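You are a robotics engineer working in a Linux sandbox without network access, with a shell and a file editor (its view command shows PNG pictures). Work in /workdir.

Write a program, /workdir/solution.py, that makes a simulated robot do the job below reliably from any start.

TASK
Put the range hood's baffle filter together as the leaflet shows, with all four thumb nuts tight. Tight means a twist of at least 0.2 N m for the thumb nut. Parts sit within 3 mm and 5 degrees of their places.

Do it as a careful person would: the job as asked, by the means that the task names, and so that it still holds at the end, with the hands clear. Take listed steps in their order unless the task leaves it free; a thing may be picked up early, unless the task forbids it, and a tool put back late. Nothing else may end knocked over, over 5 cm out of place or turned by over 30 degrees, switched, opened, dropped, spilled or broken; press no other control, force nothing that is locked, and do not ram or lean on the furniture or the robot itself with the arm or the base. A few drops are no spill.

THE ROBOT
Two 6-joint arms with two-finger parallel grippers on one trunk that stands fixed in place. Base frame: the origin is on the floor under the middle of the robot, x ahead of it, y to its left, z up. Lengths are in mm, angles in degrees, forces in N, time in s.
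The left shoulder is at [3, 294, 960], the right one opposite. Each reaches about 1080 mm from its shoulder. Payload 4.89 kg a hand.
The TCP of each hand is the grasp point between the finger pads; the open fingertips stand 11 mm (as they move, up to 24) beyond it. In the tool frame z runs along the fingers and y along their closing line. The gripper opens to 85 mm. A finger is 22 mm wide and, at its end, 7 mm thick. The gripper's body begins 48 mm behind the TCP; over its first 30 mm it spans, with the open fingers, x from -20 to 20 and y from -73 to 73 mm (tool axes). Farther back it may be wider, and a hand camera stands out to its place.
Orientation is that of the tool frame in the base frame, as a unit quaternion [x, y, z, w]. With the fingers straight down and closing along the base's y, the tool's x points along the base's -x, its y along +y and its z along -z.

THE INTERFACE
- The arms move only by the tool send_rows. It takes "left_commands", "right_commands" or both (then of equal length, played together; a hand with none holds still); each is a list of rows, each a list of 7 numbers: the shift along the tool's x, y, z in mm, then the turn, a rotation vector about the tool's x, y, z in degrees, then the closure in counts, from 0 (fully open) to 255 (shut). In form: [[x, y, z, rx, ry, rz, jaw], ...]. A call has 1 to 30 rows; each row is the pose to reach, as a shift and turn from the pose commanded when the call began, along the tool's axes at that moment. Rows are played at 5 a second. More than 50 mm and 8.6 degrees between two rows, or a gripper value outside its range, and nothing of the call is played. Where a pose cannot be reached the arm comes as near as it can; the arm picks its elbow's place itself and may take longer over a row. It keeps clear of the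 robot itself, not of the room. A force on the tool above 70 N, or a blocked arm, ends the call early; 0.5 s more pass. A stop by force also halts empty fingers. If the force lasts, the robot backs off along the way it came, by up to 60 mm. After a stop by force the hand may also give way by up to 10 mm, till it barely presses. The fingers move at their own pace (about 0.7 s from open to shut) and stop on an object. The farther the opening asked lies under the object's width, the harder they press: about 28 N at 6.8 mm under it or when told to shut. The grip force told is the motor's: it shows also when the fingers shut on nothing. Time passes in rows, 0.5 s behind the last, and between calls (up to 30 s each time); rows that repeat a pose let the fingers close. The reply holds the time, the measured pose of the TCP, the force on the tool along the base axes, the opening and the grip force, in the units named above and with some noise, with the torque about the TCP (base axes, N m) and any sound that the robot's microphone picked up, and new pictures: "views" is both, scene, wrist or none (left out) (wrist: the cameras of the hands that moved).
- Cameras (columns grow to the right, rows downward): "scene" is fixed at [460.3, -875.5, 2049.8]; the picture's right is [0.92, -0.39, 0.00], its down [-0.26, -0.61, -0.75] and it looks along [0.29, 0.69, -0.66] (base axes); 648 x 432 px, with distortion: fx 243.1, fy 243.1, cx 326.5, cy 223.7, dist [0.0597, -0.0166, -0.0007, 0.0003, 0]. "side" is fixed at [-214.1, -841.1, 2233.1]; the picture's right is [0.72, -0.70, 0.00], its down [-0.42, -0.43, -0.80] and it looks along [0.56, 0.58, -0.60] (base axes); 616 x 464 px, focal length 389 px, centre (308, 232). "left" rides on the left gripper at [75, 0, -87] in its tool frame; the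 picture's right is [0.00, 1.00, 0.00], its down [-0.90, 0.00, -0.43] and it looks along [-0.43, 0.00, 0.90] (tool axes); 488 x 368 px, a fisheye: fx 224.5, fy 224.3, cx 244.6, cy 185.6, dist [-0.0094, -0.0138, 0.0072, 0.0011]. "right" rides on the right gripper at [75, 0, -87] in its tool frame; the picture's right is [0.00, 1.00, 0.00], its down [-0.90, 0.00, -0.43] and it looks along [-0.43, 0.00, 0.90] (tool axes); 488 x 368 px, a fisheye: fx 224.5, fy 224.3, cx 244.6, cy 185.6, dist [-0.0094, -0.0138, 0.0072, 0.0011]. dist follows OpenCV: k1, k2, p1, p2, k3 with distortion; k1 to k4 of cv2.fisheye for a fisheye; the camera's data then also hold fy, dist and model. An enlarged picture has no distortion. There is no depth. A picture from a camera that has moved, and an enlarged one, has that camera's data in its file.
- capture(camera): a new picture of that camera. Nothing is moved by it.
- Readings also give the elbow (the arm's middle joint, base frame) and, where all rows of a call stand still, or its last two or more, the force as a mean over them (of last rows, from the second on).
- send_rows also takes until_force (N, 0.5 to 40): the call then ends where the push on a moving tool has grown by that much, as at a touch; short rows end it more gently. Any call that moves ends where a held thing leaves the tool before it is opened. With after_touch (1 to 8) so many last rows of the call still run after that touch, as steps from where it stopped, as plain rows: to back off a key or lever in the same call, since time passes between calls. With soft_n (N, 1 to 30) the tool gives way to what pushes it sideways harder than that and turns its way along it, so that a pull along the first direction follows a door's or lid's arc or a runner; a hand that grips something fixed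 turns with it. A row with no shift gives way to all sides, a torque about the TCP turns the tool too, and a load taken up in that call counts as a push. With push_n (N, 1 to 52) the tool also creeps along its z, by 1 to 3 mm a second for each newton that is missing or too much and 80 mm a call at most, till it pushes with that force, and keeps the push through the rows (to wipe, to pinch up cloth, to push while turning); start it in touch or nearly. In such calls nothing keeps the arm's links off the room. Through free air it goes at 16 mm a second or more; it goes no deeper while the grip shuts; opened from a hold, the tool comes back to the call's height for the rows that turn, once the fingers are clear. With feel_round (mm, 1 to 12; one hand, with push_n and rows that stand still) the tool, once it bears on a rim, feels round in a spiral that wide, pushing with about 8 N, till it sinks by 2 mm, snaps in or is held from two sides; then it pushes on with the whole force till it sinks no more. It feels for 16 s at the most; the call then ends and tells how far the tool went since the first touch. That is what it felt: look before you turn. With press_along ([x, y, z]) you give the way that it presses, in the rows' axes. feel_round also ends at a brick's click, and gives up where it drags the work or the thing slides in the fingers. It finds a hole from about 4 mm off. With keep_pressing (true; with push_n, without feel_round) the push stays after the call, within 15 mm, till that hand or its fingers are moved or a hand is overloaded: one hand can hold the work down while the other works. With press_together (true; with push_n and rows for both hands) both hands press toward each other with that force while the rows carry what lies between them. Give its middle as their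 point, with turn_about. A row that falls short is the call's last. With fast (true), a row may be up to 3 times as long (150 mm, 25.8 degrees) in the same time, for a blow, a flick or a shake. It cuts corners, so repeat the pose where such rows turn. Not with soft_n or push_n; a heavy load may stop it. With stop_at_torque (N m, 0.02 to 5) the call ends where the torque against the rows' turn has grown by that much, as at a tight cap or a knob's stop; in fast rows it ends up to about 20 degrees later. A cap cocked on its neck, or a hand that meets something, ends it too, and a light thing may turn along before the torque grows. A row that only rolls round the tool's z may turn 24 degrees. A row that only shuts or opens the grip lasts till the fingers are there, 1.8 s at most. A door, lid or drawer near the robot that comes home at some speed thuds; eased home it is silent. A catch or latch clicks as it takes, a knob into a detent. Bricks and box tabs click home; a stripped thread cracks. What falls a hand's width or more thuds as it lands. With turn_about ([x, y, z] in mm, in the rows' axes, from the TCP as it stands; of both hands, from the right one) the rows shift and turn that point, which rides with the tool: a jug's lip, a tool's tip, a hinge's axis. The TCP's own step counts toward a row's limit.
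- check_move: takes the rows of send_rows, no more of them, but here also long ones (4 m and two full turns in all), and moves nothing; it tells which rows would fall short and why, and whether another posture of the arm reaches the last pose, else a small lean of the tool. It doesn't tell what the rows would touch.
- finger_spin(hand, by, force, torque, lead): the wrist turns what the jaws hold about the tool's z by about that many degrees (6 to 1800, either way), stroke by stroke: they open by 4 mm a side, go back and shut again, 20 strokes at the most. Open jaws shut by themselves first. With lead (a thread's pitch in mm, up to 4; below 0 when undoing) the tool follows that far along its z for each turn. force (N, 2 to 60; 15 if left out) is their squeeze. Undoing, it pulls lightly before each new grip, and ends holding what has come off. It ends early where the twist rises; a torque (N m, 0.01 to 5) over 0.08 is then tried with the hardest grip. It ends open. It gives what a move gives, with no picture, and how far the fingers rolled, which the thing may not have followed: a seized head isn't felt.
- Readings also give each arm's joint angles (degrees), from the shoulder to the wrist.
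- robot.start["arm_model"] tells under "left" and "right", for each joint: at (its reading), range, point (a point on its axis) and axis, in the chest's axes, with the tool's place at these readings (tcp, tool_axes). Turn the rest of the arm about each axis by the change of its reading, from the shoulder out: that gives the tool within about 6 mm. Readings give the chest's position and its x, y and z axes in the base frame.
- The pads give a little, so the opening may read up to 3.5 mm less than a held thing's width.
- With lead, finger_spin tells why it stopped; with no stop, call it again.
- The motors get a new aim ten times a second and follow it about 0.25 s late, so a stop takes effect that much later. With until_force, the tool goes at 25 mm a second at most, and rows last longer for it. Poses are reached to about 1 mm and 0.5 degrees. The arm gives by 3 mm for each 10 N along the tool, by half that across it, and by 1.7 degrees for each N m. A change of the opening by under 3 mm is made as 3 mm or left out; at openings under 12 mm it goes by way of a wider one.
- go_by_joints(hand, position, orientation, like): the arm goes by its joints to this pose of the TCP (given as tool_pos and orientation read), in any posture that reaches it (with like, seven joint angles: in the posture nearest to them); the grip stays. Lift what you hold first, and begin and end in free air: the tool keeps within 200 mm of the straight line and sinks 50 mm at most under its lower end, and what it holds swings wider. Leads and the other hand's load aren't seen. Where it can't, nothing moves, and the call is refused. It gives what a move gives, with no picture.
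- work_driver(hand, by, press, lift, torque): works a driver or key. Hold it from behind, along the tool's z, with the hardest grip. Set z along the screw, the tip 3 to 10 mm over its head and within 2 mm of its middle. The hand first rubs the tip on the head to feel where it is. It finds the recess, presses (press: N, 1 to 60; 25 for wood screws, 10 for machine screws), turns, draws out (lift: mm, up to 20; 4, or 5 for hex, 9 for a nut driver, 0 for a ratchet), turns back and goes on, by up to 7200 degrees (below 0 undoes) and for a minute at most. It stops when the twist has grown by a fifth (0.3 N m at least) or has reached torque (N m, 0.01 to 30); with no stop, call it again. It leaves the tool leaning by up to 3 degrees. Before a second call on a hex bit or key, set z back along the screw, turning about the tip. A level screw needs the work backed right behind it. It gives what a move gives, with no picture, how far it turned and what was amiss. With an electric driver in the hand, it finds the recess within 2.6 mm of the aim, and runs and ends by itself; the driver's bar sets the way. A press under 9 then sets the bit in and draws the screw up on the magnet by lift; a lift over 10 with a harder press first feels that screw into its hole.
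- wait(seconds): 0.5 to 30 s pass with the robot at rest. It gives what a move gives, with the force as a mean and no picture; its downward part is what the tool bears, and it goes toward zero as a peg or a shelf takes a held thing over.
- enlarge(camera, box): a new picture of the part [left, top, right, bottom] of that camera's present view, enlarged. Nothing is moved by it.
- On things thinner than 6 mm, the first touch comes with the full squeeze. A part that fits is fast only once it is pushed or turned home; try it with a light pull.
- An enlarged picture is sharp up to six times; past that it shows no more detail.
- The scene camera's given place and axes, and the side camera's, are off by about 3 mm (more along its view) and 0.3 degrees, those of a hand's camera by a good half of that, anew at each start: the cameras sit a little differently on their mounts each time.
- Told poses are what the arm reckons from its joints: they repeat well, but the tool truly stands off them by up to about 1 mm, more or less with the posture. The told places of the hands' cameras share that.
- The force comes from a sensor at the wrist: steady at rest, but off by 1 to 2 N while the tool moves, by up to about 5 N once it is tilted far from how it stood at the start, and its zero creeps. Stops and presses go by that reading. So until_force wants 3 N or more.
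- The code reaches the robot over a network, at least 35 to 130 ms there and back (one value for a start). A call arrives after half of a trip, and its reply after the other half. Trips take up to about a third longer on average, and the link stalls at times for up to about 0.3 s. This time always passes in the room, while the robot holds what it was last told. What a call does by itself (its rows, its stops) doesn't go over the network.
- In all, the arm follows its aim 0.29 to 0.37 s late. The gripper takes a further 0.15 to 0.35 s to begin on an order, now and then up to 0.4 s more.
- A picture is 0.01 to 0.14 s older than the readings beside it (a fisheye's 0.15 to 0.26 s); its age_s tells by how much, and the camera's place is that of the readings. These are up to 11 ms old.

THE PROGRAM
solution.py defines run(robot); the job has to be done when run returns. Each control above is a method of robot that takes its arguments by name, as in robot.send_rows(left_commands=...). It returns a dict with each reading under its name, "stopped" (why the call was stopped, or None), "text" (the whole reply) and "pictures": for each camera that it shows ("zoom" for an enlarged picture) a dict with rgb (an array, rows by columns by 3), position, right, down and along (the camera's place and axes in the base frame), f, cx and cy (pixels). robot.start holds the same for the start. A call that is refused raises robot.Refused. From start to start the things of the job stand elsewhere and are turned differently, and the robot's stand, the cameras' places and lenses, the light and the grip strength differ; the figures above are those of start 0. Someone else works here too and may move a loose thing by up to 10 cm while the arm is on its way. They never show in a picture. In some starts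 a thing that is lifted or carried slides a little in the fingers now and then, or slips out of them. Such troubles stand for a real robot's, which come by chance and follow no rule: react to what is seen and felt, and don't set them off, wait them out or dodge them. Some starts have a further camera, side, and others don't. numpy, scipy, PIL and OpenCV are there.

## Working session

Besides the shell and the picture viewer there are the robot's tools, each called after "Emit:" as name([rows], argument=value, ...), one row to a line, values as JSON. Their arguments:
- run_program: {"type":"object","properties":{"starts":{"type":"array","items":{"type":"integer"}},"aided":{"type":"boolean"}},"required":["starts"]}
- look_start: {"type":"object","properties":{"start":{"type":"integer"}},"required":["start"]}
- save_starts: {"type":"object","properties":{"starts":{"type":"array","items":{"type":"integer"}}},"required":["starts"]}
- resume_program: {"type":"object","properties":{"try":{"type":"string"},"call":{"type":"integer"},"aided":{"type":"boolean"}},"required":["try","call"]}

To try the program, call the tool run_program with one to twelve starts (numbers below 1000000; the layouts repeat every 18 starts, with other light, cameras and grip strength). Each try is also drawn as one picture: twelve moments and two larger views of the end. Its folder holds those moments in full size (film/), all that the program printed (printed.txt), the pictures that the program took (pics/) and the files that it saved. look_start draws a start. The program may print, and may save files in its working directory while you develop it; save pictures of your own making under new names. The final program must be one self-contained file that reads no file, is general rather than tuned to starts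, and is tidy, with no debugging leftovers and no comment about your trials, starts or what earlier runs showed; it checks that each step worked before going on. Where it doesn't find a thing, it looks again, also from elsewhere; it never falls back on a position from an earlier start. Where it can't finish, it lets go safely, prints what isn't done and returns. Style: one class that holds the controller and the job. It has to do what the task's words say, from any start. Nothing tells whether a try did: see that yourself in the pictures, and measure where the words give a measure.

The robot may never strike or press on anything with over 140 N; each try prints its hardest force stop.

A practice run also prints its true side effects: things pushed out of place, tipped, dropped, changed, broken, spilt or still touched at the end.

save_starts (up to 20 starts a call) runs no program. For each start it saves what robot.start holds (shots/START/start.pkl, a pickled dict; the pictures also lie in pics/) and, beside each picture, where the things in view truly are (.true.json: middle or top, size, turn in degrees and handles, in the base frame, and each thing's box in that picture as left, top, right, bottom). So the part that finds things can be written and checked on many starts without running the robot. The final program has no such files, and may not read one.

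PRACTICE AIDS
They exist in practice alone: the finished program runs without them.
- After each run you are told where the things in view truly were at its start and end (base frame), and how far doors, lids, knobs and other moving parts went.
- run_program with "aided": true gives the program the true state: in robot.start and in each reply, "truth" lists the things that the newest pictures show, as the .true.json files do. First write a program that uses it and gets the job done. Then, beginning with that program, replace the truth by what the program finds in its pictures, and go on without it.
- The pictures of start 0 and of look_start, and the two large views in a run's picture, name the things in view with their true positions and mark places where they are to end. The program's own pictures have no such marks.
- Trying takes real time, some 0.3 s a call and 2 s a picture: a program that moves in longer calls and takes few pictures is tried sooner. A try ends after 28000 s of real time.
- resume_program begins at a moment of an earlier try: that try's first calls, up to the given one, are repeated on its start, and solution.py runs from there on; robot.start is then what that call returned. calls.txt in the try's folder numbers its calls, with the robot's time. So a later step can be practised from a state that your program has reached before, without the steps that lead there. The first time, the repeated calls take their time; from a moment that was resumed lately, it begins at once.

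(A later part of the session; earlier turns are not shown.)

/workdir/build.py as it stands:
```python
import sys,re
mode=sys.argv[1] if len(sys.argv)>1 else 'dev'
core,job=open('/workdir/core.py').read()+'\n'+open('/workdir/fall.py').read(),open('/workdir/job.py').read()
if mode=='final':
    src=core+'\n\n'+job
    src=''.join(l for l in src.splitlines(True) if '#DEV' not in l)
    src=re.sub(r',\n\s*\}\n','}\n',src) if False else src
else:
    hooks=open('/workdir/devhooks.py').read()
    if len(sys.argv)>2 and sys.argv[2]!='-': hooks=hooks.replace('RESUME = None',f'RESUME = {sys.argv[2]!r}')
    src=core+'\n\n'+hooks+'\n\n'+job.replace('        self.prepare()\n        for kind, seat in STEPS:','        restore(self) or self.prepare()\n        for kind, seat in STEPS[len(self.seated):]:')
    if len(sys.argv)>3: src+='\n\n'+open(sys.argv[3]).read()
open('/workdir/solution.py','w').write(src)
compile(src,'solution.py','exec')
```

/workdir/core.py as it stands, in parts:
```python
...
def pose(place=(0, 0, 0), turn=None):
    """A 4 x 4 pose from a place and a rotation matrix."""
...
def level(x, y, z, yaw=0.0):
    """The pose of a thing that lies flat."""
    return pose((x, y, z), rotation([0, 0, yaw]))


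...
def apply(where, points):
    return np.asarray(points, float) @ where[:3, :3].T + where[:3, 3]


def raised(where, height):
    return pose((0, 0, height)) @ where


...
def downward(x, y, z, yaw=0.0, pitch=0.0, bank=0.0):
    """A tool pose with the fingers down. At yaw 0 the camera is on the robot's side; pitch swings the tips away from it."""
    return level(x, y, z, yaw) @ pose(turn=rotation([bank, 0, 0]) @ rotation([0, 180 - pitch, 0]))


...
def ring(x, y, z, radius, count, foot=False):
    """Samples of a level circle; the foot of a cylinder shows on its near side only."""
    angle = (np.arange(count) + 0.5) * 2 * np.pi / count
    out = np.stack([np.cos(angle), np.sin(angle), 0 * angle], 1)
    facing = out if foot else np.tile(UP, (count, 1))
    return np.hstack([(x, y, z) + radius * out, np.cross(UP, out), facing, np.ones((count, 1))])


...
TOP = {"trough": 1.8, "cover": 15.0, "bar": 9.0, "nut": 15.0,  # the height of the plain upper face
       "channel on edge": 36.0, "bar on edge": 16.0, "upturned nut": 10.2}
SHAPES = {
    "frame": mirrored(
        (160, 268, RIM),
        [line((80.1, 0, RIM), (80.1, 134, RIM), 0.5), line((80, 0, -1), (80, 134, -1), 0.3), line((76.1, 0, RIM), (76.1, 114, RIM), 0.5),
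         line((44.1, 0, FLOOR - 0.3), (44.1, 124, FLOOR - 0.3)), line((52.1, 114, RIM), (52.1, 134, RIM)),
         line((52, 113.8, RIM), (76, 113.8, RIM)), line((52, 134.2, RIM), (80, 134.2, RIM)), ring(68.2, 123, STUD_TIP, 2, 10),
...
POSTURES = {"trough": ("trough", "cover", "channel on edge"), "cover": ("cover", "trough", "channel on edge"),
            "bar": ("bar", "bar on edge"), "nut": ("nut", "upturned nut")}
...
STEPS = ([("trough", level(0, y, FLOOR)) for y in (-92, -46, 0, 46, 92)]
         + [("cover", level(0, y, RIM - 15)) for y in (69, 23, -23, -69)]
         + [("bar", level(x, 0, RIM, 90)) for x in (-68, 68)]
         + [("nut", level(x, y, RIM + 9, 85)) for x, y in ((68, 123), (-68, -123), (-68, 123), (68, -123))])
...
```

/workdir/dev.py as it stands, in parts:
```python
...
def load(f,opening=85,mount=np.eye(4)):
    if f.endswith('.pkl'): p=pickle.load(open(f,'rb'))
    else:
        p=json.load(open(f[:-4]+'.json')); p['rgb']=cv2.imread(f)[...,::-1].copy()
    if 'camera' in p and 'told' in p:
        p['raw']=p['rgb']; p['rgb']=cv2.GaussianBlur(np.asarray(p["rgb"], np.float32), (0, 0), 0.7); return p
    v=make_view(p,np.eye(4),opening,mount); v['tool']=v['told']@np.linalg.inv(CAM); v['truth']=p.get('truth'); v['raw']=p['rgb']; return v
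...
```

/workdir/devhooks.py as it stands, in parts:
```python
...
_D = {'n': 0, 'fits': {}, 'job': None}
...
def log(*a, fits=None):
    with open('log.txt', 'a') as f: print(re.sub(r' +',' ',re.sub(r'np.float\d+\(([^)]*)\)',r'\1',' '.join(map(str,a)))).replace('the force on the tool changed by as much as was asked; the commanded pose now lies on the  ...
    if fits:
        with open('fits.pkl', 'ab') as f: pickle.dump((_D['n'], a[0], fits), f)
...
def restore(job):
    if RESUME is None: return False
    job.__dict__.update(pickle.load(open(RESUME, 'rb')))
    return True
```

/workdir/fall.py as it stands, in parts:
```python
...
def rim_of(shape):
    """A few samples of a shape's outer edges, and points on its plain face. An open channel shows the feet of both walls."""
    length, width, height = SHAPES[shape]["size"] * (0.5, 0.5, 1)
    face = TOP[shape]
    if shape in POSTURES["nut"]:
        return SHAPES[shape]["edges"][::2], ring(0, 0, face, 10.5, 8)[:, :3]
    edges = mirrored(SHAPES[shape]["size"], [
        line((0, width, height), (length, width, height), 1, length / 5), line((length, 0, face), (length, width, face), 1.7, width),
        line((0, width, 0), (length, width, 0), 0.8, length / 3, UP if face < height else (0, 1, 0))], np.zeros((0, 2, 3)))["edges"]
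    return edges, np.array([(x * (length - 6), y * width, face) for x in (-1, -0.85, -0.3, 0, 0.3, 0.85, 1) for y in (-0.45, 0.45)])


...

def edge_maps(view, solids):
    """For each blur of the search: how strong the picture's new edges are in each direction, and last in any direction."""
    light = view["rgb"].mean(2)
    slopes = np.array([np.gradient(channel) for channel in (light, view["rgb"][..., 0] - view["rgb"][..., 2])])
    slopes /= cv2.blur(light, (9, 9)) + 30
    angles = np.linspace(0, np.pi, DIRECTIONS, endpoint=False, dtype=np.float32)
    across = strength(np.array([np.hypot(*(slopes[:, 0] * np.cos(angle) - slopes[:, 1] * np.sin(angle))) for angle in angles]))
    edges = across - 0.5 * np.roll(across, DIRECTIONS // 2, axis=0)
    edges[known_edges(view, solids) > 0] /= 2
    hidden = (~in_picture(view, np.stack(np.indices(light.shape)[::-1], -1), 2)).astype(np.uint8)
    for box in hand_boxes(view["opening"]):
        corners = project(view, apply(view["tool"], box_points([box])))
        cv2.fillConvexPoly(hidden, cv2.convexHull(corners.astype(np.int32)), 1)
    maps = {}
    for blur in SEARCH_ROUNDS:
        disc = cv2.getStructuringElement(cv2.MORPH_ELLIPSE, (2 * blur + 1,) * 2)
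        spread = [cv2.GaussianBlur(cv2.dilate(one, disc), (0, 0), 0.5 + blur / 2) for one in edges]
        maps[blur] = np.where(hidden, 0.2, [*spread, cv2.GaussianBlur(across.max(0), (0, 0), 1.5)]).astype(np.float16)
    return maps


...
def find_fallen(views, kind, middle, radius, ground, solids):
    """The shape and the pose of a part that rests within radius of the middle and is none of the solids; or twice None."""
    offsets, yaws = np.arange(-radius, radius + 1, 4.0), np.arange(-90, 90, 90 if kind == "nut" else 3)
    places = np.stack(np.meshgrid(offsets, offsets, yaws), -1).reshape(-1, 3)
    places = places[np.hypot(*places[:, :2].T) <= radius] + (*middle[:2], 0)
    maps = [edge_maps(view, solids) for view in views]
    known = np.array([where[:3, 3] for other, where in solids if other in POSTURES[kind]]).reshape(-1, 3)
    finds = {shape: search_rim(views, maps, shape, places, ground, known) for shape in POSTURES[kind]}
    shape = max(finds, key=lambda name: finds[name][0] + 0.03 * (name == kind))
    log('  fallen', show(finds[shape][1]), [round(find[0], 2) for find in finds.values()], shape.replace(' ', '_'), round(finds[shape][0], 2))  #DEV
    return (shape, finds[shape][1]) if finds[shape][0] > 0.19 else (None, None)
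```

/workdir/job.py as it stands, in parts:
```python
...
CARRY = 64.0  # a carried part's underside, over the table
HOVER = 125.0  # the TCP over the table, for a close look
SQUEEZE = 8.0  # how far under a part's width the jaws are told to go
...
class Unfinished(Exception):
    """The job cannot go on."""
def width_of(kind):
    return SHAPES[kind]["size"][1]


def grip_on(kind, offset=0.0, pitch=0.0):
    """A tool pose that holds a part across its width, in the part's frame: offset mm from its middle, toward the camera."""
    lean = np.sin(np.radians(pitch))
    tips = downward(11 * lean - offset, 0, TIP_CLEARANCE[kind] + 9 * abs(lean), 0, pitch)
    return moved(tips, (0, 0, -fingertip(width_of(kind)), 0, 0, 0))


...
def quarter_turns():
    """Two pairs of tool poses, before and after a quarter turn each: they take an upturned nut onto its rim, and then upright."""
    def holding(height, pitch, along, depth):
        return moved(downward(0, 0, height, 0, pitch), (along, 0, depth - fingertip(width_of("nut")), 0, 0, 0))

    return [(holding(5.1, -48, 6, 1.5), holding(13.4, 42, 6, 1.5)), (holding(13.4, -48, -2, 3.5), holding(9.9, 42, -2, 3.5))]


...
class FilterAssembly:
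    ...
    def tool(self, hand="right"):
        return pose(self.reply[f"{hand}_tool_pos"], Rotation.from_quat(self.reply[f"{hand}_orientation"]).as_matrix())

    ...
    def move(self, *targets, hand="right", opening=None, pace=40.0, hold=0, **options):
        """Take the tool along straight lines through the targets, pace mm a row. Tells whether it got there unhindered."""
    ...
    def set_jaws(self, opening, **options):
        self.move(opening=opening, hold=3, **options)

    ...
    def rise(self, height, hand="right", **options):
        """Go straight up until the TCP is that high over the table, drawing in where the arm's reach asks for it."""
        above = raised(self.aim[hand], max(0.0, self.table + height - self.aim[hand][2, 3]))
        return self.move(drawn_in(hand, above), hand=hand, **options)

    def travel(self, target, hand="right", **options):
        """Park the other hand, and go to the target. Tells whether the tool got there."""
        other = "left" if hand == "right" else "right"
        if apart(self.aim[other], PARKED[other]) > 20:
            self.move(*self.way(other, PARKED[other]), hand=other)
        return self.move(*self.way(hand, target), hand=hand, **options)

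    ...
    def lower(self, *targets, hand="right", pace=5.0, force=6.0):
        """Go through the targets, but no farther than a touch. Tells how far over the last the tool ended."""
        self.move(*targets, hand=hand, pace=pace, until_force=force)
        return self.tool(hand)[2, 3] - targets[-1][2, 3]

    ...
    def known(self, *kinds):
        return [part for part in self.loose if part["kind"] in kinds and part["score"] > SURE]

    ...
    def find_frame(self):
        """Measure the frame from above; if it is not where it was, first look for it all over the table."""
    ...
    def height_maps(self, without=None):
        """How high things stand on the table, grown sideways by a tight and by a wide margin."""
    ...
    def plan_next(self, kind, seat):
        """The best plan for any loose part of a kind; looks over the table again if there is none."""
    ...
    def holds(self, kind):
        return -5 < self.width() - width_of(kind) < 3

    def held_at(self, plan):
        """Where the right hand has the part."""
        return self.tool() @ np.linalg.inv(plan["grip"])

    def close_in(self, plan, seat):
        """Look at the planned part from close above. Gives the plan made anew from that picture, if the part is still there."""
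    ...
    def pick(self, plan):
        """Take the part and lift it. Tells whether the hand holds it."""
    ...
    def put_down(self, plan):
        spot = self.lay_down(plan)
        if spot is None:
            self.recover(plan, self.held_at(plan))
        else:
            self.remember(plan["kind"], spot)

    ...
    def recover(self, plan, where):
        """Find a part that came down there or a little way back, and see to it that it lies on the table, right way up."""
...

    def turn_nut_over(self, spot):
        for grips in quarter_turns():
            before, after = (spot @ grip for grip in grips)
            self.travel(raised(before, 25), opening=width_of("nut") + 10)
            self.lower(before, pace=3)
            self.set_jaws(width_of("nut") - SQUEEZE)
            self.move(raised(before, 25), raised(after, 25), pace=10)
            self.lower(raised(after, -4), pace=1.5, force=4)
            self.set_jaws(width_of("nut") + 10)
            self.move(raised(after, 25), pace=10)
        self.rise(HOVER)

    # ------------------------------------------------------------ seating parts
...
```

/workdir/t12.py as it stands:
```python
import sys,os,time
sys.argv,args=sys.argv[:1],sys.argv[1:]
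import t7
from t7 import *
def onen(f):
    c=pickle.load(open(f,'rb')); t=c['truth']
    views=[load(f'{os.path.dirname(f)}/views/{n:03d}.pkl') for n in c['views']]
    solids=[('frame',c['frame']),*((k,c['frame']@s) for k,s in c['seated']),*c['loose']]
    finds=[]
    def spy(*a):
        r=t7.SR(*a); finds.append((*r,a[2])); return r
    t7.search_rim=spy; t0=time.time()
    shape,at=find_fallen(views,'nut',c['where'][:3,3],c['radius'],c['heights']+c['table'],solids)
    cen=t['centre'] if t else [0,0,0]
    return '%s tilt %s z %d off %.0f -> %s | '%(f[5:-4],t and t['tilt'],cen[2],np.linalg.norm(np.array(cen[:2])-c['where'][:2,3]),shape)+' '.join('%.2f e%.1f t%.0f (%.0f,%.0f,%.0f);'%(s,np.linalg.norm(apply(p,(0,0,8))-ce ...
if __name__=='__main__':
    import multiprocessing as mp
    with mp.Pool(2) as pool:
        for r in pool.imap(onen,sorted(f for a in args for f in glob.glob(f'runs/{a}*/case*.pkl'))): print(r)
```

```bash
cd /workdir && cat > x9.py <<'EOF'
class NutDrop(FilterAssembly):
    def __init__(self,robot):
        super().__init__(robot)
        global find_fallen
        self.ff=find_fallen; find_fallen=self.find_fallen; self.T={}; self.others=[]
    def view(self,hand='right'):
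        v=super().view(hand)
        self.T[_D['n']]=[t for t in self.reply.get('truth') or [] if 'nut' in t['name']]
        return v
    def find_fallen(self,views,kind,middle,radius,ground,solids):
        first=_D['n']-2
        rest=[p['pose'][:2,3] for p in self.known('nut')]+self.others
        T=[t for n in range(first,first+3) for t in self.T[n] if all(np.linalg.norm(np.array(t['centre'][:2])-r)>6 for r in rest)]
        t=min(T,key=lambda t:np.linalg.norm(np.array(t['centre'][:2])-middle[:2]),default=None)
        pickle.dump({'views':[first,first+1,first+2],'kind':'nut','where':pose(middle),'radius':radius,'truth':t,'heights':self.height_maps()[1].astype(np.uint8),'table':self.table,'frame':self.frame,'seated':list(self.seated),'loose':[(p['kind'],p['pose']) for p in self.loose]},open(f'case{first:03d}.pkl','wb'))
        shape,found=self.ff(views,kind,middle,radius,ground,solids)
        err=99 if found is None or t is None else np.linalg.norm(apply(found,(0,0,8))-t['centre'])
        log('NUT',t and (t['centre'],t['tilt'],apply(np.linalg.inv(self.frame),t['centre']).round(0).tolist()),shape,'err',round(err,1),'view',first)
        if t is None or 60<t['tilt']<120:
            if t: self.others.append(np.array(t['centre'][:2]))
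            raise Unfinished('lost')
        want='nut' if t['tilt']<90 else 'upturned nut'
        if err>6 or shape!=want:
            log('NUT assisted')
            return want,level(*t['centre'][:2],t['centre'][2]-8)
        return shape,found
    def drop(self, plan):
        at=self.frame@level(self.rng.uniform(-62,62),self.rng.uniform(-120,120),0)
        self.travel(level(*at[:2,3],self.table+CARRY,0)@plan['grip'])
        self.lower(raised(self.aim['right'],-self.rng.uniform(5,22)))
        self.set_jaws(37); self.carried=None
        return self.held_at(plan)
    def assemble(self):
        restore(self)
        self.rng=np.random.default_rng(int(abs(self.frame[0,3]*1000))%100000)
        if FIRST:
            self.loose=[]; self.others=[np.array(p) for p in FIRST]
            for p in FIRST:
                self.others=self.others[1:]
                at=level(*p,self.table); self.move(raised(self.aim['right'],1))
                try: self.recover({'kind':'nut','part':{'pose':at}},at)
                except Unfinished as e: log('NUT',e)
        for trial in range(TRIALS):
            seat=STEPS[11+trial%4][1]
            if not self.known('nut'): break
            plan=self.close_in(self.plan_next('nut',seat),seat)
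            if plan is None or not self.pick(plan): continue
            if plan['action']!='seat':
                self.put_down(plan); continue
            log('NUT DROP')
            try: self.recover(plan,self.drop(plan))
            except Unfinished as e: log('NUT',e)
FIRST=[(837,-512),(944,-334)]; TRIALS=8
def run(robot): NutDrop(robot).run()
EOF
python3 build.py dev /workdir/runs/029_start104/state11.pkl x9.py; tail -4 runs/030_start104/calls.txt; head -2 runs/030_start104/calls.txt; tail -5 runs/030_start104/log.txt | cut -c1-150
python3 - <<'EOF'
import pickle,numpy as np
from core import *
s=pickle.load(open('runs/029_start104/state11.pkl','rb'))
s['aim']['right']=downward(520,-480,1030); s['opening']['right']=85
pickle.dump(s,open('st030.pkl','wb'))
EOF
python3 build.py dev /workdir/st030.pkl x9.py
```

```text
395 1049.8 s send_rows
396 1055.2 s send_rows
397 1056.5 s send_rows
398 1060.8 s send_rows
1 2.9 s send_rows
2 6.0 s send_rows
NUT ([944.0, -334.0, 747.0], -78.0, 180, 'in frame', array([ 81., -158., 9.]), 'off', array([ 57., -46.])) view 63
 move right [ 934. -334. 808.5 -0. 0. 0. ] miss [-0.3 0.1 -0.3 -0.11 0.11 -0.11] F [0.8, -0.4, -0.1] T [0.05, 0.1, 0.02] w 85.2 0.0 None 1055.2 
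 view 66
 move right [ 934.1 -334. 808.6 0. -0. 0. ] miss [-0.21 0.07 -0.31 -0.08 0.08 -0.08] F [0.8, -0.6, 0.1] T [0.08, 0.09, 0.0] w 85.2 0.0 None 1056.5 
 move right [ 520. -480. 1030. -0. 0. 0.] miss [ 0.3 0.2 0.8 -0.11 0. -0.11] F [1.3, -0.4, -0.2] T [0.06, 0.17, -0.01] w 85.2 0.0 None 1060.8 
```

Emit:
resume_program(try="030_start104", call=398, aided=true)

```text
start 104: the program ran to its end; ended at 2070 s after 264 calls; force stops 0; side effects: bf nut1 on the floor; bf nut2 on the floor; picture: runs/031_start104/film.png
truly, at the start (base frame, mm): filter frame middle [840.0, -190.0, 763.0], turned -80.0 degrees; grease trough middle [685.0, -1.0, 747.0], turned -95.0 degrees; grease trough middle [678.0, 66.0, 747.0], turned -92.0 degrees; grease trough middle [685.0, 191.0, 747.0], turned -86.0 degrees; grease trough middle [934.0, 148.0, 747.0], turned -70.0 degrees; grease trough middle [878.0, -1.0, 747.0], turned -93.0 degrees; baffle cover middle [689.0, -379.0, 747.0], turned -92.0 degrees; baffle cover middle [709.0, -486.0, 747.0], turned 137.0 degrees; baffle cover middle [897.0, -376.0, 747.0], turned -91.0 degrees; baffle cover middle [961.0, -456.0, 747.0], turned -67.0 degrees; clamp bar middle [649.0, -187.0, 744.0], turned -95.0 degrees; clamp bar middle [701.0, -176.0, 744.0], turned -88.0 degrees; thumb nut middle [848.0, -580.0, 748.0], turned 87.0 degrees; thumb nut middle [827.0, -497.0, 748.0], turned -53.0 degrees; thumb nut middle [746.0, -591.0, 748.0], turned 10.0 degrees; thumb nut middle [902.0, -564.0, 748.0], turned -143.0 degrees
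truly, at the end (base frame, mm): filter frame middle [837.0, -191.0, 763.0], turned -80.0 degrees; grease trough middle [852.0, -281.0, 752.0], turned -80.0 degrees; grease trough middle [845.0, -235.0, 752.0], turned -80.0 degrees; grease trough middle [821.0, -99.0, 752.0], turned -80.0 degrees; baffle cover middle [833.0, -168.0, 759.0], turned -80.0 degrees; baffle cover middle [848.0, -259.0, 759.0], turned 100.0 degrees; baffle cover middle [825.0, -123.0, 759.0], turned -80.0 degrees; baffle cover middle [840.0, -213.0, 760.0], turned -80.0 degrees; clamp bar middle [904.0, -178.0, 771.0], turned -80.0 degrees; clamp bar middle [770.0, -201.0, 771.0], turned -80.0 degrees; thumb nut middle [802.0, -101.0, 761.0], turned 10.0 degrees; thumb nut middle [-202.0, 726.0, 14.0], turned -62.0 degrees; thumb nut middle [413.0, -1383.0, 14.0], turned -93.0 degrees; thumb nut middle [1160.0, -367.0, 753.0], turned -160.0 degrees; cross handle middle [685.0, -655.0, 754.0], turned -90.0 degrees; red index cap middle [660.0, -730.0, 747.0], turned -90.0 degrees
Not done: 4 x nut still to be fitted.
```

```bash
cd /workdir && grep -h "^NUT\|NOTE\|^retrieve\|fallen\|^spot" runs/031_start104/log.txt | cut -c1-170; f=runs/031_start104/log.txt; n=$(grep -n "^spot" $f | head -1 | cut -d: -f1); sed -n "$n,$((n+22))p" $f | cut -c1-200
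```

```text
NOTE recover
 fallen [ 837.04 -512.62 738.64 3.06 -1.86 -92.67] [0.17, 0.23] upturned_nut 0.23
NUT ([837.0, -512.0, 747.0], 180, [-54.0, -318.0, 9.0]) upturned nut err 0.6 view 1
retrieve nut upturned nut [ 837. -512.6 764.1 87.3 0. 0. ] [-0. 0. 25.6 -0. 0. 0. ] 45.0 0.0
spot 1.8 [ 812.41 -490.36 738.44 0. 0. 85. ]
 fallen [ 809.47 -515.07 738.19 -0.13 3.03 -1.33] [0.28, 0.22] nut 0.28
NUT ([811.0, -515.0, 748.0], 0, [-79.0, -317.0, 10.0]) nut err 2.1 view 4
NOTE recover
 fallen [ 944.48 -334.2 738.08 0.68 -2.01 1.11] [0.15, 0.21] upturned_nut 0.21
NUT ([944.0, -334.0, 747.0], 180, [81.0, -160.0, 9.0]) upturned nut err 1.0 view 7
retrieve nut upturned nut [ 944.5 -334.2 764.1 106.1 0. 0. ] [-0. 0. 25.6 -0. 0. 0. ] 45.0 0.0
spot 7.6 [ 876.41 -458.36 738.44 0. 0. -85. ]
 fallen [ 876.82 -458.33 737.91 1.1 -0.02 -88.11] [0.25, 0.22] nut 0.25
NUT ([877.0, -458.0, 748.0], 0, [-5.0, -271.0, 10.0]) nut err 2.1 view 10
NUT DROP
NOTE recover
 fallen [ 887.21 -241.7 763.84 -1.61 0.93 0.14] [0.23, 0.16] nut 0.23
NUT ([887.0, -242.0, 775.0], 0, [41.0, -60.0, 37.0]) nut err 3.2 view 17
retrieve nut nut [ 887.6 -240.9 791. 15.1 -1.3 -1.3] [-0. 0. 27.1 -0. 0. 0. ] 45.0 1.8
spot 6.9 [ 908.41 -362.36 738.44 0. 0. 30. ]
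 fallen [ 908.06 -362.95 737.71 0. -1.15 -95.17] [0.27, 0.22] nut 0.27
NUT ([908.0, -362.0, 748.0], 0, [42.0, -181.0, 10.0]) nut err 2.4 view 20
NUT DROP
NOTE recover
 fallen [ 868.24 -353.21 737.86 -0.43 1.33 -3.67] [0.16, 0.22] upturned_nut 0.22
NUT ([869.0, -353.0, 747.0], 180, [5.0, -166.0, 9.0]) upturned nut err 1.3 view 27
retrieve nut upturned nut [ 868.2 -353.2 764.1 86.3 0. 0. ] [-0. 0. 25.6 -0. 0. 0. ] 45.0 0.0
spot 2.9 [ 860.41 -410.36 738.44 0. 0. 85. ]
 fallen [ 861.03 -411.16 737.78 -0.23 -0.56 -96.13] [0.26, 0.22] nut 0.26
NUT ([861.0, -411.0, 748.0], 0, [-12.0, -222.0, 10.0]) nut err 2.2 view 30
NUT DROP
NOTE recover
 fallen [ 820.26 -185.85 764.15 -1.84 -1.92 -88.37] [0.25, 0.18] nut 0.25
NUT ([821.0, -186.0, 775.0], 0, [-14.0, 7.0, 37.0]) nut err 2.9 view 37
retrieve nut nut [ 821.1 -184.9 791.3 -73.4 1.4 -2.3] [-0. 0. 27.1 -0. 0. 0. ] 45.0 0.0
spot 6.6 [ 700.41 -186.36 738.44 0. 0. -85. ]
 fallen [ 700.19 -187.11 737.62 -0.03 -0.73 -95.81] [0.29, 0.22] nut 0.29
NUT ([700.0, -187.0, 748.0], 0, [-136.0, 27.0, 10.0]) nut err 2.4 view 40
NUT DROP
NOTE recover
 fallen [ 835.35 -209.94 755.11 12.23 7.07 -94.02] [0.12, 0.1] nut 0.12
NUT ([802.0, -101.0, 761.0], 90, [-17.0, 95.0, 23.0]) None err 99 view 47
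NUT lost
NUT DROP
NOTE recover
 fallen [ 852.6 -120.53 763.71 -7.31 3.12 -90.23] [0.26, 0.19] nut 0.26
NUT ([854.0, -122.0, 775.0], 0, [29.0, 65.0, 37.0]) nut err 3.5 view 54
retrieve nut nut [ 856. -122. 790.6 -0.6 -7.3 3.1] [-0. 0. 27.1 -0. 0. 0. ] 45.0 0.0
spot 6.0 [828.41 -10.36 738.44 0. 0. -0. ]
 fallen [830.34 -10.25 738.06 1.67 -0.96 0.94] [0.27, 0.23] nut 0.27
NUT ([830.0, -10.0, 748.0], 0, [25.0, 180.0, 10.0]) nut err 2.0 view 57
NUT DROP
NOTE recover
 fallen [ 880.05 -228.49 763.58 3.98 1.94 -92.78] [0.26, 0.2] nut 0.26
NUT ([879.0, -229.0, 775.0], 0, [36.0, -45.0, 37.0]) nut err 3.5 view 64
retrieve nut nut [ 878.1 -229.3 790.6 -2.6 4. 1.9] [-0. 0. 27.1 -0. 0. 0. ] 45.0 0.8
spot 7.1 [ 908.41 -362.36 738.44 0. 0. -0. ]
 fallen [ 908.07 -362.16 737.58 0.44 0.13 -1.04] [0.27, 0.22] nut 0.27
NUT ([908.0, -362.0, 748.0], 0, [41.0, -181.0, 10.0]) nut err 2.4 view 67
NUT DROP
NOTE recover
 fallen [ 867.41 -203.68 764.14 -11.28 -2.88 -90.95] [0.26, 0.19] nut 0.26
NUT ([870.0, -203.0, 775.0], 0, [32.0, -18.0, 37.0]) nut err 3.2 view 74
retrieve nut nut [ 872.7 -202.4 790.7 14.3 -11.6 0.2] [-0. 0. 27.1 -0. 0. 0. ] 45.0 0.0
spot 7.9 [ 732.41 -250.36 738.44 0. 0. -0. ]
 fallen [ 734.12 -250.37 737.7 -0.65 0.44 2.38] [0.28, 0.22] nut 0.28
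NUT ([734.0, -250.0, 748.0], 0, [-110.0, -41.0, 10.0]) nut err 2.3 view 77
NUT DROP
NOTE recover
 fallen [ 963.11 -209.49 739.07 4.2 2.7 -2.58] [0.11, 0.1] nut 0.11
NUT ([1160.0, -367.0, 753.0], 90, [289.0, -229.0, 15.0]) None err 99 view 84
NUT lost
spot 1.8 [ 812.41 -490.36 738.44 0. 0. 85. ]
 move right [ 812.4 -490.4 828.1 85. 0. 0. ] miss [-0.07 -0.08 -0.32 0.08 0.08 -0.38] F [0.4, -0.2, 0.3] T [0.02, 0.04, -0.01] w 26.4 42.1 None 1110.6 
 move right [ 812.4 -490.4 752.1 85. 0. 0. ] miss [ 0.33 -0.11 -11.72 0.01 0.16 0.19] F [0.5, -0.2, 0.7] T [0.06, 0.08, -0.01] w 26.4 41.7 stopped in row 24 (right hand): TOUCH 1116.1 
 move right [ 812.5 -490.7 763.8 84.8 -0.2 -0. ] miss [ 0. 0. -0. -0. -0. 0.] F [0.6, -0.5, -0.1] T [0.07, 0.09, 0.0] w 37.2 0.1 None 1117.8 
 move right [ 812.5 -490.6 793.8 84.8 -0.2 -0. ] miss [ 0.11 0.29 -0.3 -0. -0. 0. ] F [0.2, -0.4, -0.6] T [0.07, 0.02, -0.02] w 37.2 0.1 None 1119.3 
 move right [ 812.4 -490.6 863.4 84.8 -0.2 -0. ] miss [ 0.14 -0.2 0.24 -0. -0. 0. ] F [0.4, -0.4, -1.2] T [0.06, 0.05, -0.02] w 37.2 0.0 None 1120.5 
 move right [ 813.5 -478. 787.8 85. -48. 0. ] miss [-0.3 0.07 -0.76 0.19 -0.14 -0.03] F [-0.9, 3.4, 0.1] T [-0.35, -0.12, 0.16] w 37.2 0.1 None 1123.2 
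 move right [ 813.5 -478. 762.8 85. -48. 0. ] miss [-0.45 0.16 -0.48 0.16 -0.17 0.04] F [-1.0, 2.4, 0.2] T [-0.24, -0.13, 0.16] w 37.2 0.0 None 1125.7 
 move right [ 813.5 -477.8 762.8 85. -47.9 -0. ] miss [-0.39 0.11 -0.27 0.11 -0.12 0.03] F [-0.8, 2.6, 0.2] T [-0.26, -0.12, 0.14] w 26.4 41.8 None 1128.1 
 move right [ 810.7 -509.6 789.3 85. 42. 0. ] miss [-0.24 -0.65 0.05 -0.16 -0.05 -0.16] F [2.0, -2.9, -0.5] T [0.4, 0.22, 0.19] w 26.4 41.3 None 1132.6 
 move right [ 810.7 -509.6 760.3 85. 42. 0. ] miss [-5.19 -0.19 -6.26 -0.11 0.64 -0.11] F [2.3, -2.5, 1.1] T [0.21, 0.28, 0.21] w 26.4 41.1 stopped in row 17 (right hand): TOUCH 1136.7 
 move right [ 810.9 -509.9 768.4 85.2 41.4 0. ] miss [-0.26 -0.11 -0.44 -0.16 -0.35 0.07] F [2.2, -2.4, 1.1] T [0.17, 0.26, 0.2] w 37.2 0.1 None 1138.4 
 move right [ 810.7 -509.6 789.3 85. 42. 0. ] miss [-0.17 -0.22 0.53 0.08 -0.68 -0.16] F [2.0, -3.0, -0.3] T [0.39, 0.22, 0.17] w 37.2 0.1 None 1139.8 
 move right [ 813.8 -474.1 788.8 85. -48. 0. ] miss [ 0.63 0.03 -0.45 -0.21 -0.52 0.04] F [-0.3, 2.7, -0.3] T [-0.33, -0.06, 0.09] w 37.2 0.0 None 1143.9 
 move right [ 813.8 -474.1 763.8 85. -48. 0. ] miss [ 0.19 0.04 -0.19 -0.14 -0.6 0.07] F [-0.3, 3.2, 0.6] T [-0.29, -0.06, 0.09] w 37.2 0.1 None 1146.5 
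 move right [ 813.8 -474.1 763.9 85. -47.8 0. ] miss [ 0.21 0.03 -0.2 -0.1 -0.42 0.05] F [-0.3, 3.1, 0.2] T [-0.31, -0.05, 0.09] w 19.2 0.1 None 1148.2 
 move right [ 811.4 -502.3 789.6 85. 42. 0. ] miss [-0.69 -0.29 -0.13 0.05 -0.06 -0.07] F [2.0, -2.8, -0.3] T [0.37, 0.22, 0.19] w 19.2 0.0 None 1152.7 
 move right [ 811.4 -502.3 760.6 85. 42. 0. ] miss [-3.84 -0.29 -3.48 -0.02 0.17 -0.04] F [1.8, -2.2, 0.9] T [0.18, 0.23, 0.17] w 19.2 0.0 stopped in row 19 (right hand): TOUCH 1157.2 
 move right [ 811.7 -501.8 765.8 85. 41.8 -0. ] miss [-0.13 -0.01 -0.29 0.19 -0.06 -0.16] F [2.1, -2.1, 1.3] T [0.12, 0.24, 0.18] w 37.2 0.1 None 1159.0 
 move right [ 811.4 -502.3 789.6 85. 42. 0. ] miss [ 0.17 0.74 -0.36 -0.12 -0.12 0.17] F [2.0, -2.9, -1.0] T [0.47, 0.21, 0.17] w 37.2 0.0 None 1160.3 
 move right [ 811.4 -502.3 863.4 85. 42. 0. ] miss [ 0.56 0.53 -0.05 -0.04 -0.05 0.14] F [2.2, -3.1, -0.8] T [0.45, 0.24, 0.2] w 37.2 0.0 None 1161.4 
 move right [ 810.1 -486. 908.4 0.1 20.4 0. ] miss [ 0.45 -1.57 -0.02 -0.2 -0.22 0.06] F [0.8, -1.6, -0.3] T [0.22, 0.07, 0.08] w 85.2 0.0 None 1166.1 
 move right [ 808.9 -470.7 908.4 -80. 0. 0. ] miss [-0.73 -0.68 0.24 0.24 0.1 0.02] F [0.7, -0.9, 0.0] T [0.13, 0.07, -0.01] w 85.2 0.1 None 1170.8 
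```

```bash
cd /workdir && f=runs/031_start104/log.txt; for k in 2 4; do n=$(grep -n "^spot" $f | sed -n ${k}p | cut -d: -f1); sed -n "$((n+6)),$((n+20))p" $f | sed -E 's/ T \[[^]]*\]//' | cut -c1-170; echo; done
```

```text
 move right [ 876.4 -458.6 863.4 -85.1 -0.2 0. ] miss [-0.12 0.06 0.34 -0.06 0.05 -0. ] F [0.2, -1.1, -1.1] w 36.8 0.0 None 1253.4 
 move right [ 877.5 -470.7 787.8 -85. -48. 0. ] miss [-0.41 0.09 0.16 -0.16 -0.17 -0.04] F [1.8, -3.4, -0.1] w 36.8 0.0 None 1256.5 
 move right [ 877.5 -470.7 762.8 -85. -48. 0. ] miss [ 0.04 -0.1 -0.09 -0.16 -0.32 -0.03] F [2.2, -3.6, -0.8] w 36.8 0.1 None 1259.0 
 move right [ 877.5 -470.7 762.8 -85. -48. 0. ] miss [ 0.27 -0.11 -0.43 -0.16 -0.32 -0.03] F [2.0, -3.3, -0.3] w 26.8 42.0 None 1261.5 
 move right [ 874.7 -439.2 789.3 -85. 42. 0. ] miss [ 0.13 0.58 -0.02 0.05 -0.26 -0.15] F [0.3, 2.3, -0.4] w 26.8 41.9 None 1266.0 
 move right [ 874.7 -439.2 760.3 -85. 42. 0. ] miss [-2.67 -0.17 -2.33 0.01 -0.31 -0.04] F [-0.3, 2.4, 0.8] w 26.8 41.8 stopped in row 20 (right hand): TOUCH 1270.7 
 move right [ 874.6 -439.6 763.8 -85. 42.3 -0. ] miss [0. 0. 0. 0. 0. 0.] F [-0.4, 2.3, -0.2] w 36.8 0.1 None 1272.5 
 move right [ 874.7 -439.2 789.3 -85. 42. 0. ] miss [ 0.42 0.49 -0.01 -0.23 0.12 0.06] F [-0.5, 2.1, -0.8] w 36.8 0.1 None 1273.8 
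 move right [ 877.8 -474.6 788.8 -85. -48. 0. ] miss [ 0.47 0.18 -0.18 0.16 -0.06 -0.16] F [2.4, -3.5, -0.6] w 36.8 0.0 None 1278.1 
 move right [ 877.8 -474.6 763.8 -85. -48. 0. ] miss [ 0.12 0.16 -0.13 0.16 -0.06 -0.16] F [2.2, -2.3, -0.7] w 36.8 0.1 None 1280.6 
 move right [ 877.9 -474.6 763.9 -84.9 -48. 0. ] miss [ 0.31 0.11 -0.43 0.11 -0.04 -0.11] F [2.4, -2.7, -0.5] w 26.4 41.8 None 1283.0 
 move right [ 875.4 -446.4 789.6 -85. 42. 0. ] miss [ 0.1 0.66 -0.43 0.35 0.22 0.01] F [-0.6, 1.7, 0.0] w 26.4 41.5 None 1287.5 
 move right [ 875.4 -446.4 760.6 -85. 42. 0. ] miss [-2.86 0.21 -2.88 0.2 0.21 0.07] F [-0.3, 3.0, 1.0] w 26.4 41.8 stopped in row 20 (right hand): TOUCH 1292.3 
 move right [ 875.6 -446.6 764.7 -85.2 41.8 -0.1] miss [-0.06 -0.1 -0.08 0. 0. -0. ] F [-0.4, 2.3, 0.0] w 37.2 0.1 None 1294.0 
 move right [ 875.4 -446.4 789.6 -85. 42. 0. ] miss [ 0.24 -0.64 -0.29 -0.36 -0.17 -0.07] F [-0.5, 2.2, -0.5] w 37.2 0.1 None 1295.3 

 move right [ 861.5 -398. 787.8 85. -48. 0. ] miss [ 0.5 0.32 -0.77 -0.23 0.31 -0.04] F [-0.5, 3.0, 0.1] w 36.4 0.0 None 1499.6 
 move right [ 861.5 -398. 762.8 85. -48. 0. ] miss [ 0.17 0.38 0.2 -0.12 0.2 -0.08] F [-0.3, 2.5, 0.4] w 36.4 0.0 None 1502.1 
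 move right [ 861.4 -398. 762.8 85. -48.1 0. ] miss [ 0.19 0.26 0.08 -0.09 0.14 -0.06] F [-0.4, 2.4, 0.6] w 26.8 42.4 None 1504.7 
 move right [ 858.7 -429.6 789.3 85. 42. 0. ] miss [-0.49 0.06 1.63 -0.09 -0.13 -0.19] F [2.3, -3.3, -0.1] w 26.8 42.1 None 1510.1 
 move right [ 858.7 -429.6 760.3 85. 42. 0. ] miss [-4.51 -0.26 -3.24 -0.12 -0.16 -0.26] F [1.9, -3.3, 0.4] w 26.8 42.1 stopped in row 19 (right hand): TOUCH 1514.5 
 move right [ 859.1 -428.4 765.7 85.3 42.2 -0.1] miss [ 0.77 0.31 -0.83 0. -0. 0. ] F [2.0, -2.9, -0.4] w 37.6 0.1 None 1517.1 
 move right [ 858.7 -429.6 789.3 85. 42. 0. ] miss [ 0.35 -0.15 -1.01 0.35 -0.08 0.25] F [1.8, -3.6, -1.3] w 37.6 0.1 None 1518.4 
 move right [ 861.8 -394.1 788.8 85. -48. 0. ] miss [ 0.78 -0.05 0.62 -0.35 -0.15 -0.01] F [-0.8, 2.2, -0.2] w 37.6 0.0 None 1522.5 
 move right [ 861.8 -394.1 763.8 85. -48. 0. ] miss [ 1.08 0.22 0.79 -0.38 -0.12 0.06] F [-0.7, 2.6, -0.2] w 37.6 0.1 None 1525.1 
 move right [ 861.7 -394.5 763.9 84.9 -48. 0.1] miss [0.83 0.15 0.49 0.08 0.15 0.29] F [-0.4, 2.4, -0.3] w 26.4 41.0 None 1527.6 
 move right [ 859.4 -422.3 789.6 85. 42. 0. ] miss [-0.07 -0.31 0.26 0.07 0.01 -0.25] F [2.3, -3.6, -0.6] w 26.4 41.6 None 1532.2 
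 move right [ 859.4 -422.3 760.6 85. 42. 0. ] miss [-2.47 -0.33 -2.7 -0.03 0.12 -0.3 ] F [2.1, -3.3, 1.1] w 26.4 41.6 stopped in row 20 (right hand): TOUCH 1536.9 
 move right [ 859.7 -422.3 764.3 85.2 41.9 -0.2] miss [-0. 0. 0. 0. -0. 0.] F [1.5, -2.9, 0.3] w 37.2 0.1 None 1538.6 
 move right [ 859.4 -422.3 789.6 85. 42. 0. ] miss [ 0.22 -0.23 0.27 0.04 -0.07 0.37] F [1.5, -3.1, -0.2] w 37.2 0.1 None 1539.9 
 move right [ 859.4 -422.3 863.4 84.9 42. 0.1] miss [ 0.14 -0.25 0.34 0.06 -0.02 0.33] F [1.8, -2.9, -1.4] w 37.2 0.0 None 1541.1 
```

```bash
cd /workdir && python3 - <<'EOF'
def sub(f,pairs):
    s=open(f).read()
    for a,b in pairs:
        assert s.count(a)==1,(f,a,s.count(a))
        s=s.replace(a,b)
    open(f,'w').write(s)
sub('fall.py',[
('''def edge_maps(view, solids):
    """For each blur of the search: how strong the picture's new edges are in each direction, and last in any direction."""''',
'''def edge_maps(view, solids, dark):
    """For each blur of the search: how strong the picture's new edges are in each direction.

    A last layer tells how unlike the part's plain face the picture is: how light if the part is dark, else how full of edges.
    """'''),
('''    maps = {}
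''','''    unlike = np.clip(light / np.median(light) - 0.4, 0, 1) if dark else cv2.GaussianBlur(across.max(0), (0, 0), 1.5)
    maps = {}
'''),
("[*spread, cv2.GaussianBlur(across.max(0), (0, 0), 1.5)]","[*spread, unlike]"),
("edge_maps(view, solids) for view in views]","edge_maps(view, solids, dark=kind == \"nut\") for view in views]"),
])
EOF
python3 t12.py 030 031 | cut -c1-150
```

```text
030_start104/case005 tilt 17 z 774 off 26 -> nut | 0.43 e3.4 t15 (871,-183,763); 0.38 e2.7 t18 (869,-184,769); 8s
030_start104/case014 tilt 90 z 14 off 1406 -> nut | 0.19 e1674.8 t12 (898,-285,763); 0.22 e1676.6 t19 (907,-282,760); 8s
030_start104/case022 tilt 90 z 753 off 304 -> nut | 0.28 e376.0 t17 (847,-574,742); 0.28 e377.0 t23 (845,-579,744); 8s
030_start104/case030 tilt 180 z 747 off 39 -> upturned nut | 0.51 e1.3 t2 (836,-512,738); 0.56 e0.6 t4 (838,-512,739); 8s
030_start104/case038 tilt 0 z 748 off 11 -> nut | 0.54 e1.6 t3 (860,-428,738); 0.47 e1.6 t11 (859,-428,740); 8s
030_start104/case046 tilt 0 z 789 off 40 -> nut | 0.37 e1.2 t8 (790,-323,780); 0.31 e3.0 t27 (792,-322,784); 8s
030_start104/case055 tilt 0 z 748 off 70 -> nut | 0.46 e2.0 t3 (681,-207,738); 0.41 e1.6 t13 (681,-207,741); 8s
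030_start104/case063 tilt 180 z 747 off 73 -> upturned nut | 0.44 e1.8 t0 (943,-334,738); 0.50 e0.8 t3 (945,-334,738); 7s
031_start104/case001 tilt 180 z 747 off 0 -> upturned nut | 0.51 e1.4 t1 (836,-512,738); 0.57 e0.5 t4 (837,-513,739); 8s
031_start104/case004 tilt 0 z 748 off 25 -> nut | 0.54 e2.3 t1 (811,-515,738); 0.47 e2.3 t18 (809,-516,743); 8s
031_start104/case007 tilt 180 z 747 off 0 -> upturned nut | 0.49 e1.4 t1 (944,-334,738); 0.54 e0.4 t4 (945,-334,739); 8s
031_start104/case010 tilt 0 z 748 off 1 -> nut | 0.52 e2.4 t1 (876,-458,738); 0.48 e1.7 t15 (875,-458,742); 8s
031_start104/case017 tilt 0 z 775 off 39 -> nut | 0.39 e2.2 t8 (888,-243,765); 0.31 e1.3 t21 (886,-241,767); 8s
031_start104/case020 tilt 0 z 748 off 1 -> nut | 0.54 e2.3 t1 (908,-362,738); 0.47 e2.2 t17 (907,-363,742); 8s
031_start104/case027 tilt 180 z 747 off 38 -> upturned nut | 0.48 e1.7 t0 (868,-353,738); 0.55 e1.2 t2 (868,-354,738); 8s
031_start104/case030 tilt 0 z 748 off 1 -> nut | 0.53 e2.3 t1 (861,-411,738); 0.47 e2.9 t22 (863,-411,743); 8s
031_start104/case037 tilt 0 z 775 off 39 -> nut | 0.41 e2.5 t4 (821,-185,765); 0.34 e2.4 t17 (820,-186,770); 8s
031_start104/case040 tilt 0 z 748 off 1 -> nut | 0.47 e2.5 t0 (700,-187,738); 0.39 e1.6 t12 (700,-187,741); 8s
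031_start104/case047 tilt 90 z 761 off 37 -> nut | 0.27 e3.7 t17 (803,-98,752); 0.26 e8.3 t43 (802,-93,763); 8s
031_start104/case054 tilt 0 z 775 off 40 -> nut | 0.41 e2.8 t5 (854,-120,764); 0.34 e1.3 t17 (855,-121,767); 8s
031_start104/case057 tilt 0 z 748 off 2 -> nut | 0.52 e2.5 t0 (830,-11,738); 0.45 e1.3 t12 (829,-11,741); 7s
031_start104/case064 tilt 0 z 775 off 40 -> nut | 0.43 e3.7 t3 (880,-229,763); 0.36 e2.1 t17 (878,-229,769); 8s
031_start104/case067 tilt 0 z 748 off 1 -> nut | 0.54 e2.1 t1 (909,-362,738); 0.47 e1.6 t10 (908,-362,741); 7s
031_start104/case074 tilt 0 z 775 off 40 -> nut | 0.41 e2.7 t6 (871,-205,765); 0.34 e2.0 t23 (870,-202,767); 8s
031_start104/case077 tilt 0 z 748 off 2 -> nut | 0.48 e2.3 t1 (734,-250,738); 0.40 e1.6 t10 (734,-250,741); 8s
031_start104/case084 tilt 90 z 753 off 299 -> nut | 0.23 e361.6 t41 (810,-299,755); 0.23 e365.3 t35 (806,-299,757); 8s
```

```bash
cd /workdir && python3 - <<'EOF'
def sub(f,pairs):
    s=open(f).read()
    for a,b in pairs:
        assert s.count(a)==1,(f,a,s.count(a))
        s=s.replace(a,b)
    open(f,'w').write(s)
sub('fall.py',[
('''    face = TOP[shape]
    if shape in POSTURES["nut"]:
        return SHAPES[shape]["edges"][::2], ring(0, 0, face, 10.5, 8)[:, :3]
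''','''    face = TOP[shape]
    if shape in POSTURES["nut"]:
        return SHAPES[shape]["edges"][::2], ring(0, 0, face, 7 if shape == "nut" else 10.5, 8)[:, :3]
'''),
('''    return (shape, finds[shape][1]) if finds[shape][0] > 0.19 else (None, None)''',
'''    return (shape, finds[shape][1]) if finds[shape][0] > (0.33 if kind == "nut" else 0.19) else (None, None)'''),
])
sub('job.py',[
('''    def turn_nut_over(self, spot):
        for grips in quarter_turns():
            before, after = (spot @ grip for grip in grips)
            self.travel(raised(before, 25), opening=width_of("nut") + 10)
            self.lower(before, pace=3)
            self.set_jaws(width_of("nut") - SQUEEZE)
            self.move(raised(before, 25), raised(after, 25), pace=10)
            self.lower(raised(after, -4), pace=1.5, force=4)
            self.set_jaws(width_of("nut") + 10)
            self.move(raised(after, 25), pace=10)
        self.rise(HOVER)
''','''    def turn_nut_over(self, spot):
        """Give the nut that lies there two quarter turns, as far as the fingers get hold of it."""
        for grips in quarter_turns():
            before, after = (spot @ grip for grip in grips)
            if self.travel(raised(before, 25), opening=width_of("nut") + 10) and self.lower(before, pace=3) < 3:
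                self.set_jaws(width_of("nut") - SQUEEZE)
                if self.holds("nut") and self.move(raised(before, 25), raised(after, 25), pace=10):
                    self.lower(raised(after, -4), pace=1.5, force=4)
                self.set_jaws(width_of("nut") + 10)
            self.move(raised(self.aim["right"], 25), pace=10)
        self.rise(HOVER)
'''),
])
EOF
python3 t12.py 030 031 | cut -c1-150
```

```text
030_start104/case005 tilt 17 z 774 off 26 -> nut | 0.45 e2.1 t9 (868,-183,764); 0.38 e2.7 t18 (869,-184,769); 8s
030_start104/case014 tilt 90 z 14 off 1406 -> None | 0.24 e1673.8 t13 (904,-278,757); 0.22 e1676.6 t19 (907,-282,760); 8s
030_start104/case022 tilt 90 z 753 off 304 -> None | 0.29 e378.9 t17 (843,-577,742); 0.28 e377.0 t23 (845,-579,744); 8s
030_start104/case030 tilt 180 z 747 off 39 -> upturned nut | 0.41 e1.6 t0 (836,-512,737); 0.56 e0.6 t4 (838,-512,739); 8s
030_start104/case038 tilt 0 z 748 off 11 -> nut | 0.54 e1.9 t2 (859,-427,738); 0.47 e1.6 t11 (859,-428,740); 8s
030_start104/case046 tilt 0 z 789 off 40 -> nut | 0.37 e0.4 t2 (792,-323,781); 0.31 e3.0 t27 (792,-322,784); 8s
030_start104/case055 tilt 0 z 748 off 70 -> nut | 0.46 e2.0 t3 (681,-206,738); 0.41 e1.6 t13 (681,-207,741); 8s
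030_start104/case063 tilt 180 z 747 off 73 -> upturned nut | 0.36 e2.3 t1 (942,-334,738); 0.50 e0.8 t3 (945,-334,738); 8s
031_start104/case001 tilt 180 z 747 off 0 -> upturned nut | 0.42 e1.8 t1 (836,-513,738); 0.57 e0.5 t4 (837,-513,739); 8s
031_start104/case004 tilt 0 z 748 off 25 -> nut | 0.54 e2.1 t2 (811,-515,738); 0.47 e2.3 t18 (809,-516,743); 8s
031_start104/case007 tilt 180 z 747 off 0 -> upturned nut | 0.40 e1.7 t1 (943,-335,738); 0.54 e0.4 t4 (945,-334,739); 8s
031_start104/case010 tilt 0 z 748 off 1 -> nut | 0.52 e2.3 t1 (877,-458,738); 0.48 e1.7 t15 (875,-458,742); 8s
031_start104/case017 tilt 0 z 775 off 39 -> nut | 0.39 e2.2 t6 (889,-242,765); 0.31 e1.3 t21 (886,-241,767); 8s
031_start104/case020 tilt 0 z 748 off 1 -> nut | 0.54 e2.3 t1 (908,-363,738); 0.47 e2.2 t17 (907,-363,742); 7s
031_start104/case027 tilt 180 z 747 off 38 -> upturned nut | 0.37 e1.4 t1 (868,-353,738); 0.55 e1.2 t2 (868,-354,738); 8s
031_start104/case030 tilt 0 z 748 off 1 -> nut | 0.53 e2.2 t1 (861,-411,738); 0.47 e2.9 t22 (863,-411,743); 8s
031_start104/case037 tilt 0 z 775 off 39 -> nut | 0.41 e1.9 t2 (820,-186,765); 0.34 e2.4 t17 (820,-186,770); 8s
031_start104/case040 tilt 0 z 748 off 1 -> nut | 0.46 e2.2 t1 (700,-187,738); 0.39 e1.6 t12 (700,-187,741); 8s
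031_start104/case047 tilt 90 z 761 off 37 -> None | 0.26 e10.7 t39 (802,-88,747); 0.26 e8.3 t43 (802,-93,763); 8s
031_start104/case054 tilt 0 z 775 off 40 -> nut | 0.41 e2.8 t4 (853,-121,764); 0.34 e1.3 t17 (855,-121,767); 8s
031_start104/case057 tilt 0 z 748 off 2 -> nut | 0.51 e2.2 t1 (830,-11,738); 0.45 e1.3 t12 (829,-11,741); 7s
031_start104/case064 tilt 0 z 775 off 40 -> nut | 0.43 e3.8 t3 (880,-228,763); 0.36 e2.1 t17 (878,-229,769); 8s
031_start104/case067 tilt 0 z 748 off 1 -> nut | 0.54 e2.1 t2 (909,-363,738); 0.47 e1.6 t10 (908,-362,741); 7s
031_start104/case074 tilt 0 z 775 off 40 -> nut | 0.41 e3.1 t2 (870,-204,764); 0.34 e2.0 t23 (870,-202,767); 8s
031_start104/case077 tilt 0 z 748 off 2 -> nut | 0.47 e1.9 t2 (734,-250,738); 0.40 e1.6 t10 (734,-250,741); 7s
031_start104/case084 tilt 90 z 753 off 299 -> None | 0.24 e365.0 t35 (806,-298,753); 0.23 e365.3 t35 (806,-299,757); 8s
```

```bash
cd /workdir && cat > x10.py <<'EOF'
class Check(FilterAssembly):
    def assemble(self):
        restore(self)
        self.aim['right']=self.tool(); self.opening['right']=85
        self.find_frame()
        for kind,seat in STEPS[11:]:
            nut=self.frame@seat; start=raised(nut,1.5)@grip_on('nut')
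            self.travel(raised(start,35),opening=37); self.move(start,pace=10); self.move(hold=5)
            zero=self.reply['right_torque'][2]; out=[]
            self.set_jaws(0)
            for k in range(16):
                self.reply=self.robot.send_rows(right_commands=[[0,0,0,0,0,1.0 if k else 0,255]]*5,views='wrist')
                t=min([t for t in self.reply['truth'] if 'nut' in t['name']],key=lambda t:np.linalg.norm(np.array(t['centre'][:2])-nut[:2,3]))
                out.append((round(zero-self.reply['right_torque'][2],2),t['yaw']))
                if out[-1][0]>0.42: break
            print(out)
            self.aim['right']=self.tool(); self.set_jaws(37); self.move(raised(self.aim['right'],35))
def run(robot): Check(robot).run()
EOF
python3 build.py dev /workdir/runs/029_start100/state15.pkl x10.py; tail -1 runs/029_start100/calls.txt
```

```text
522 1352.6 s send_rows
```

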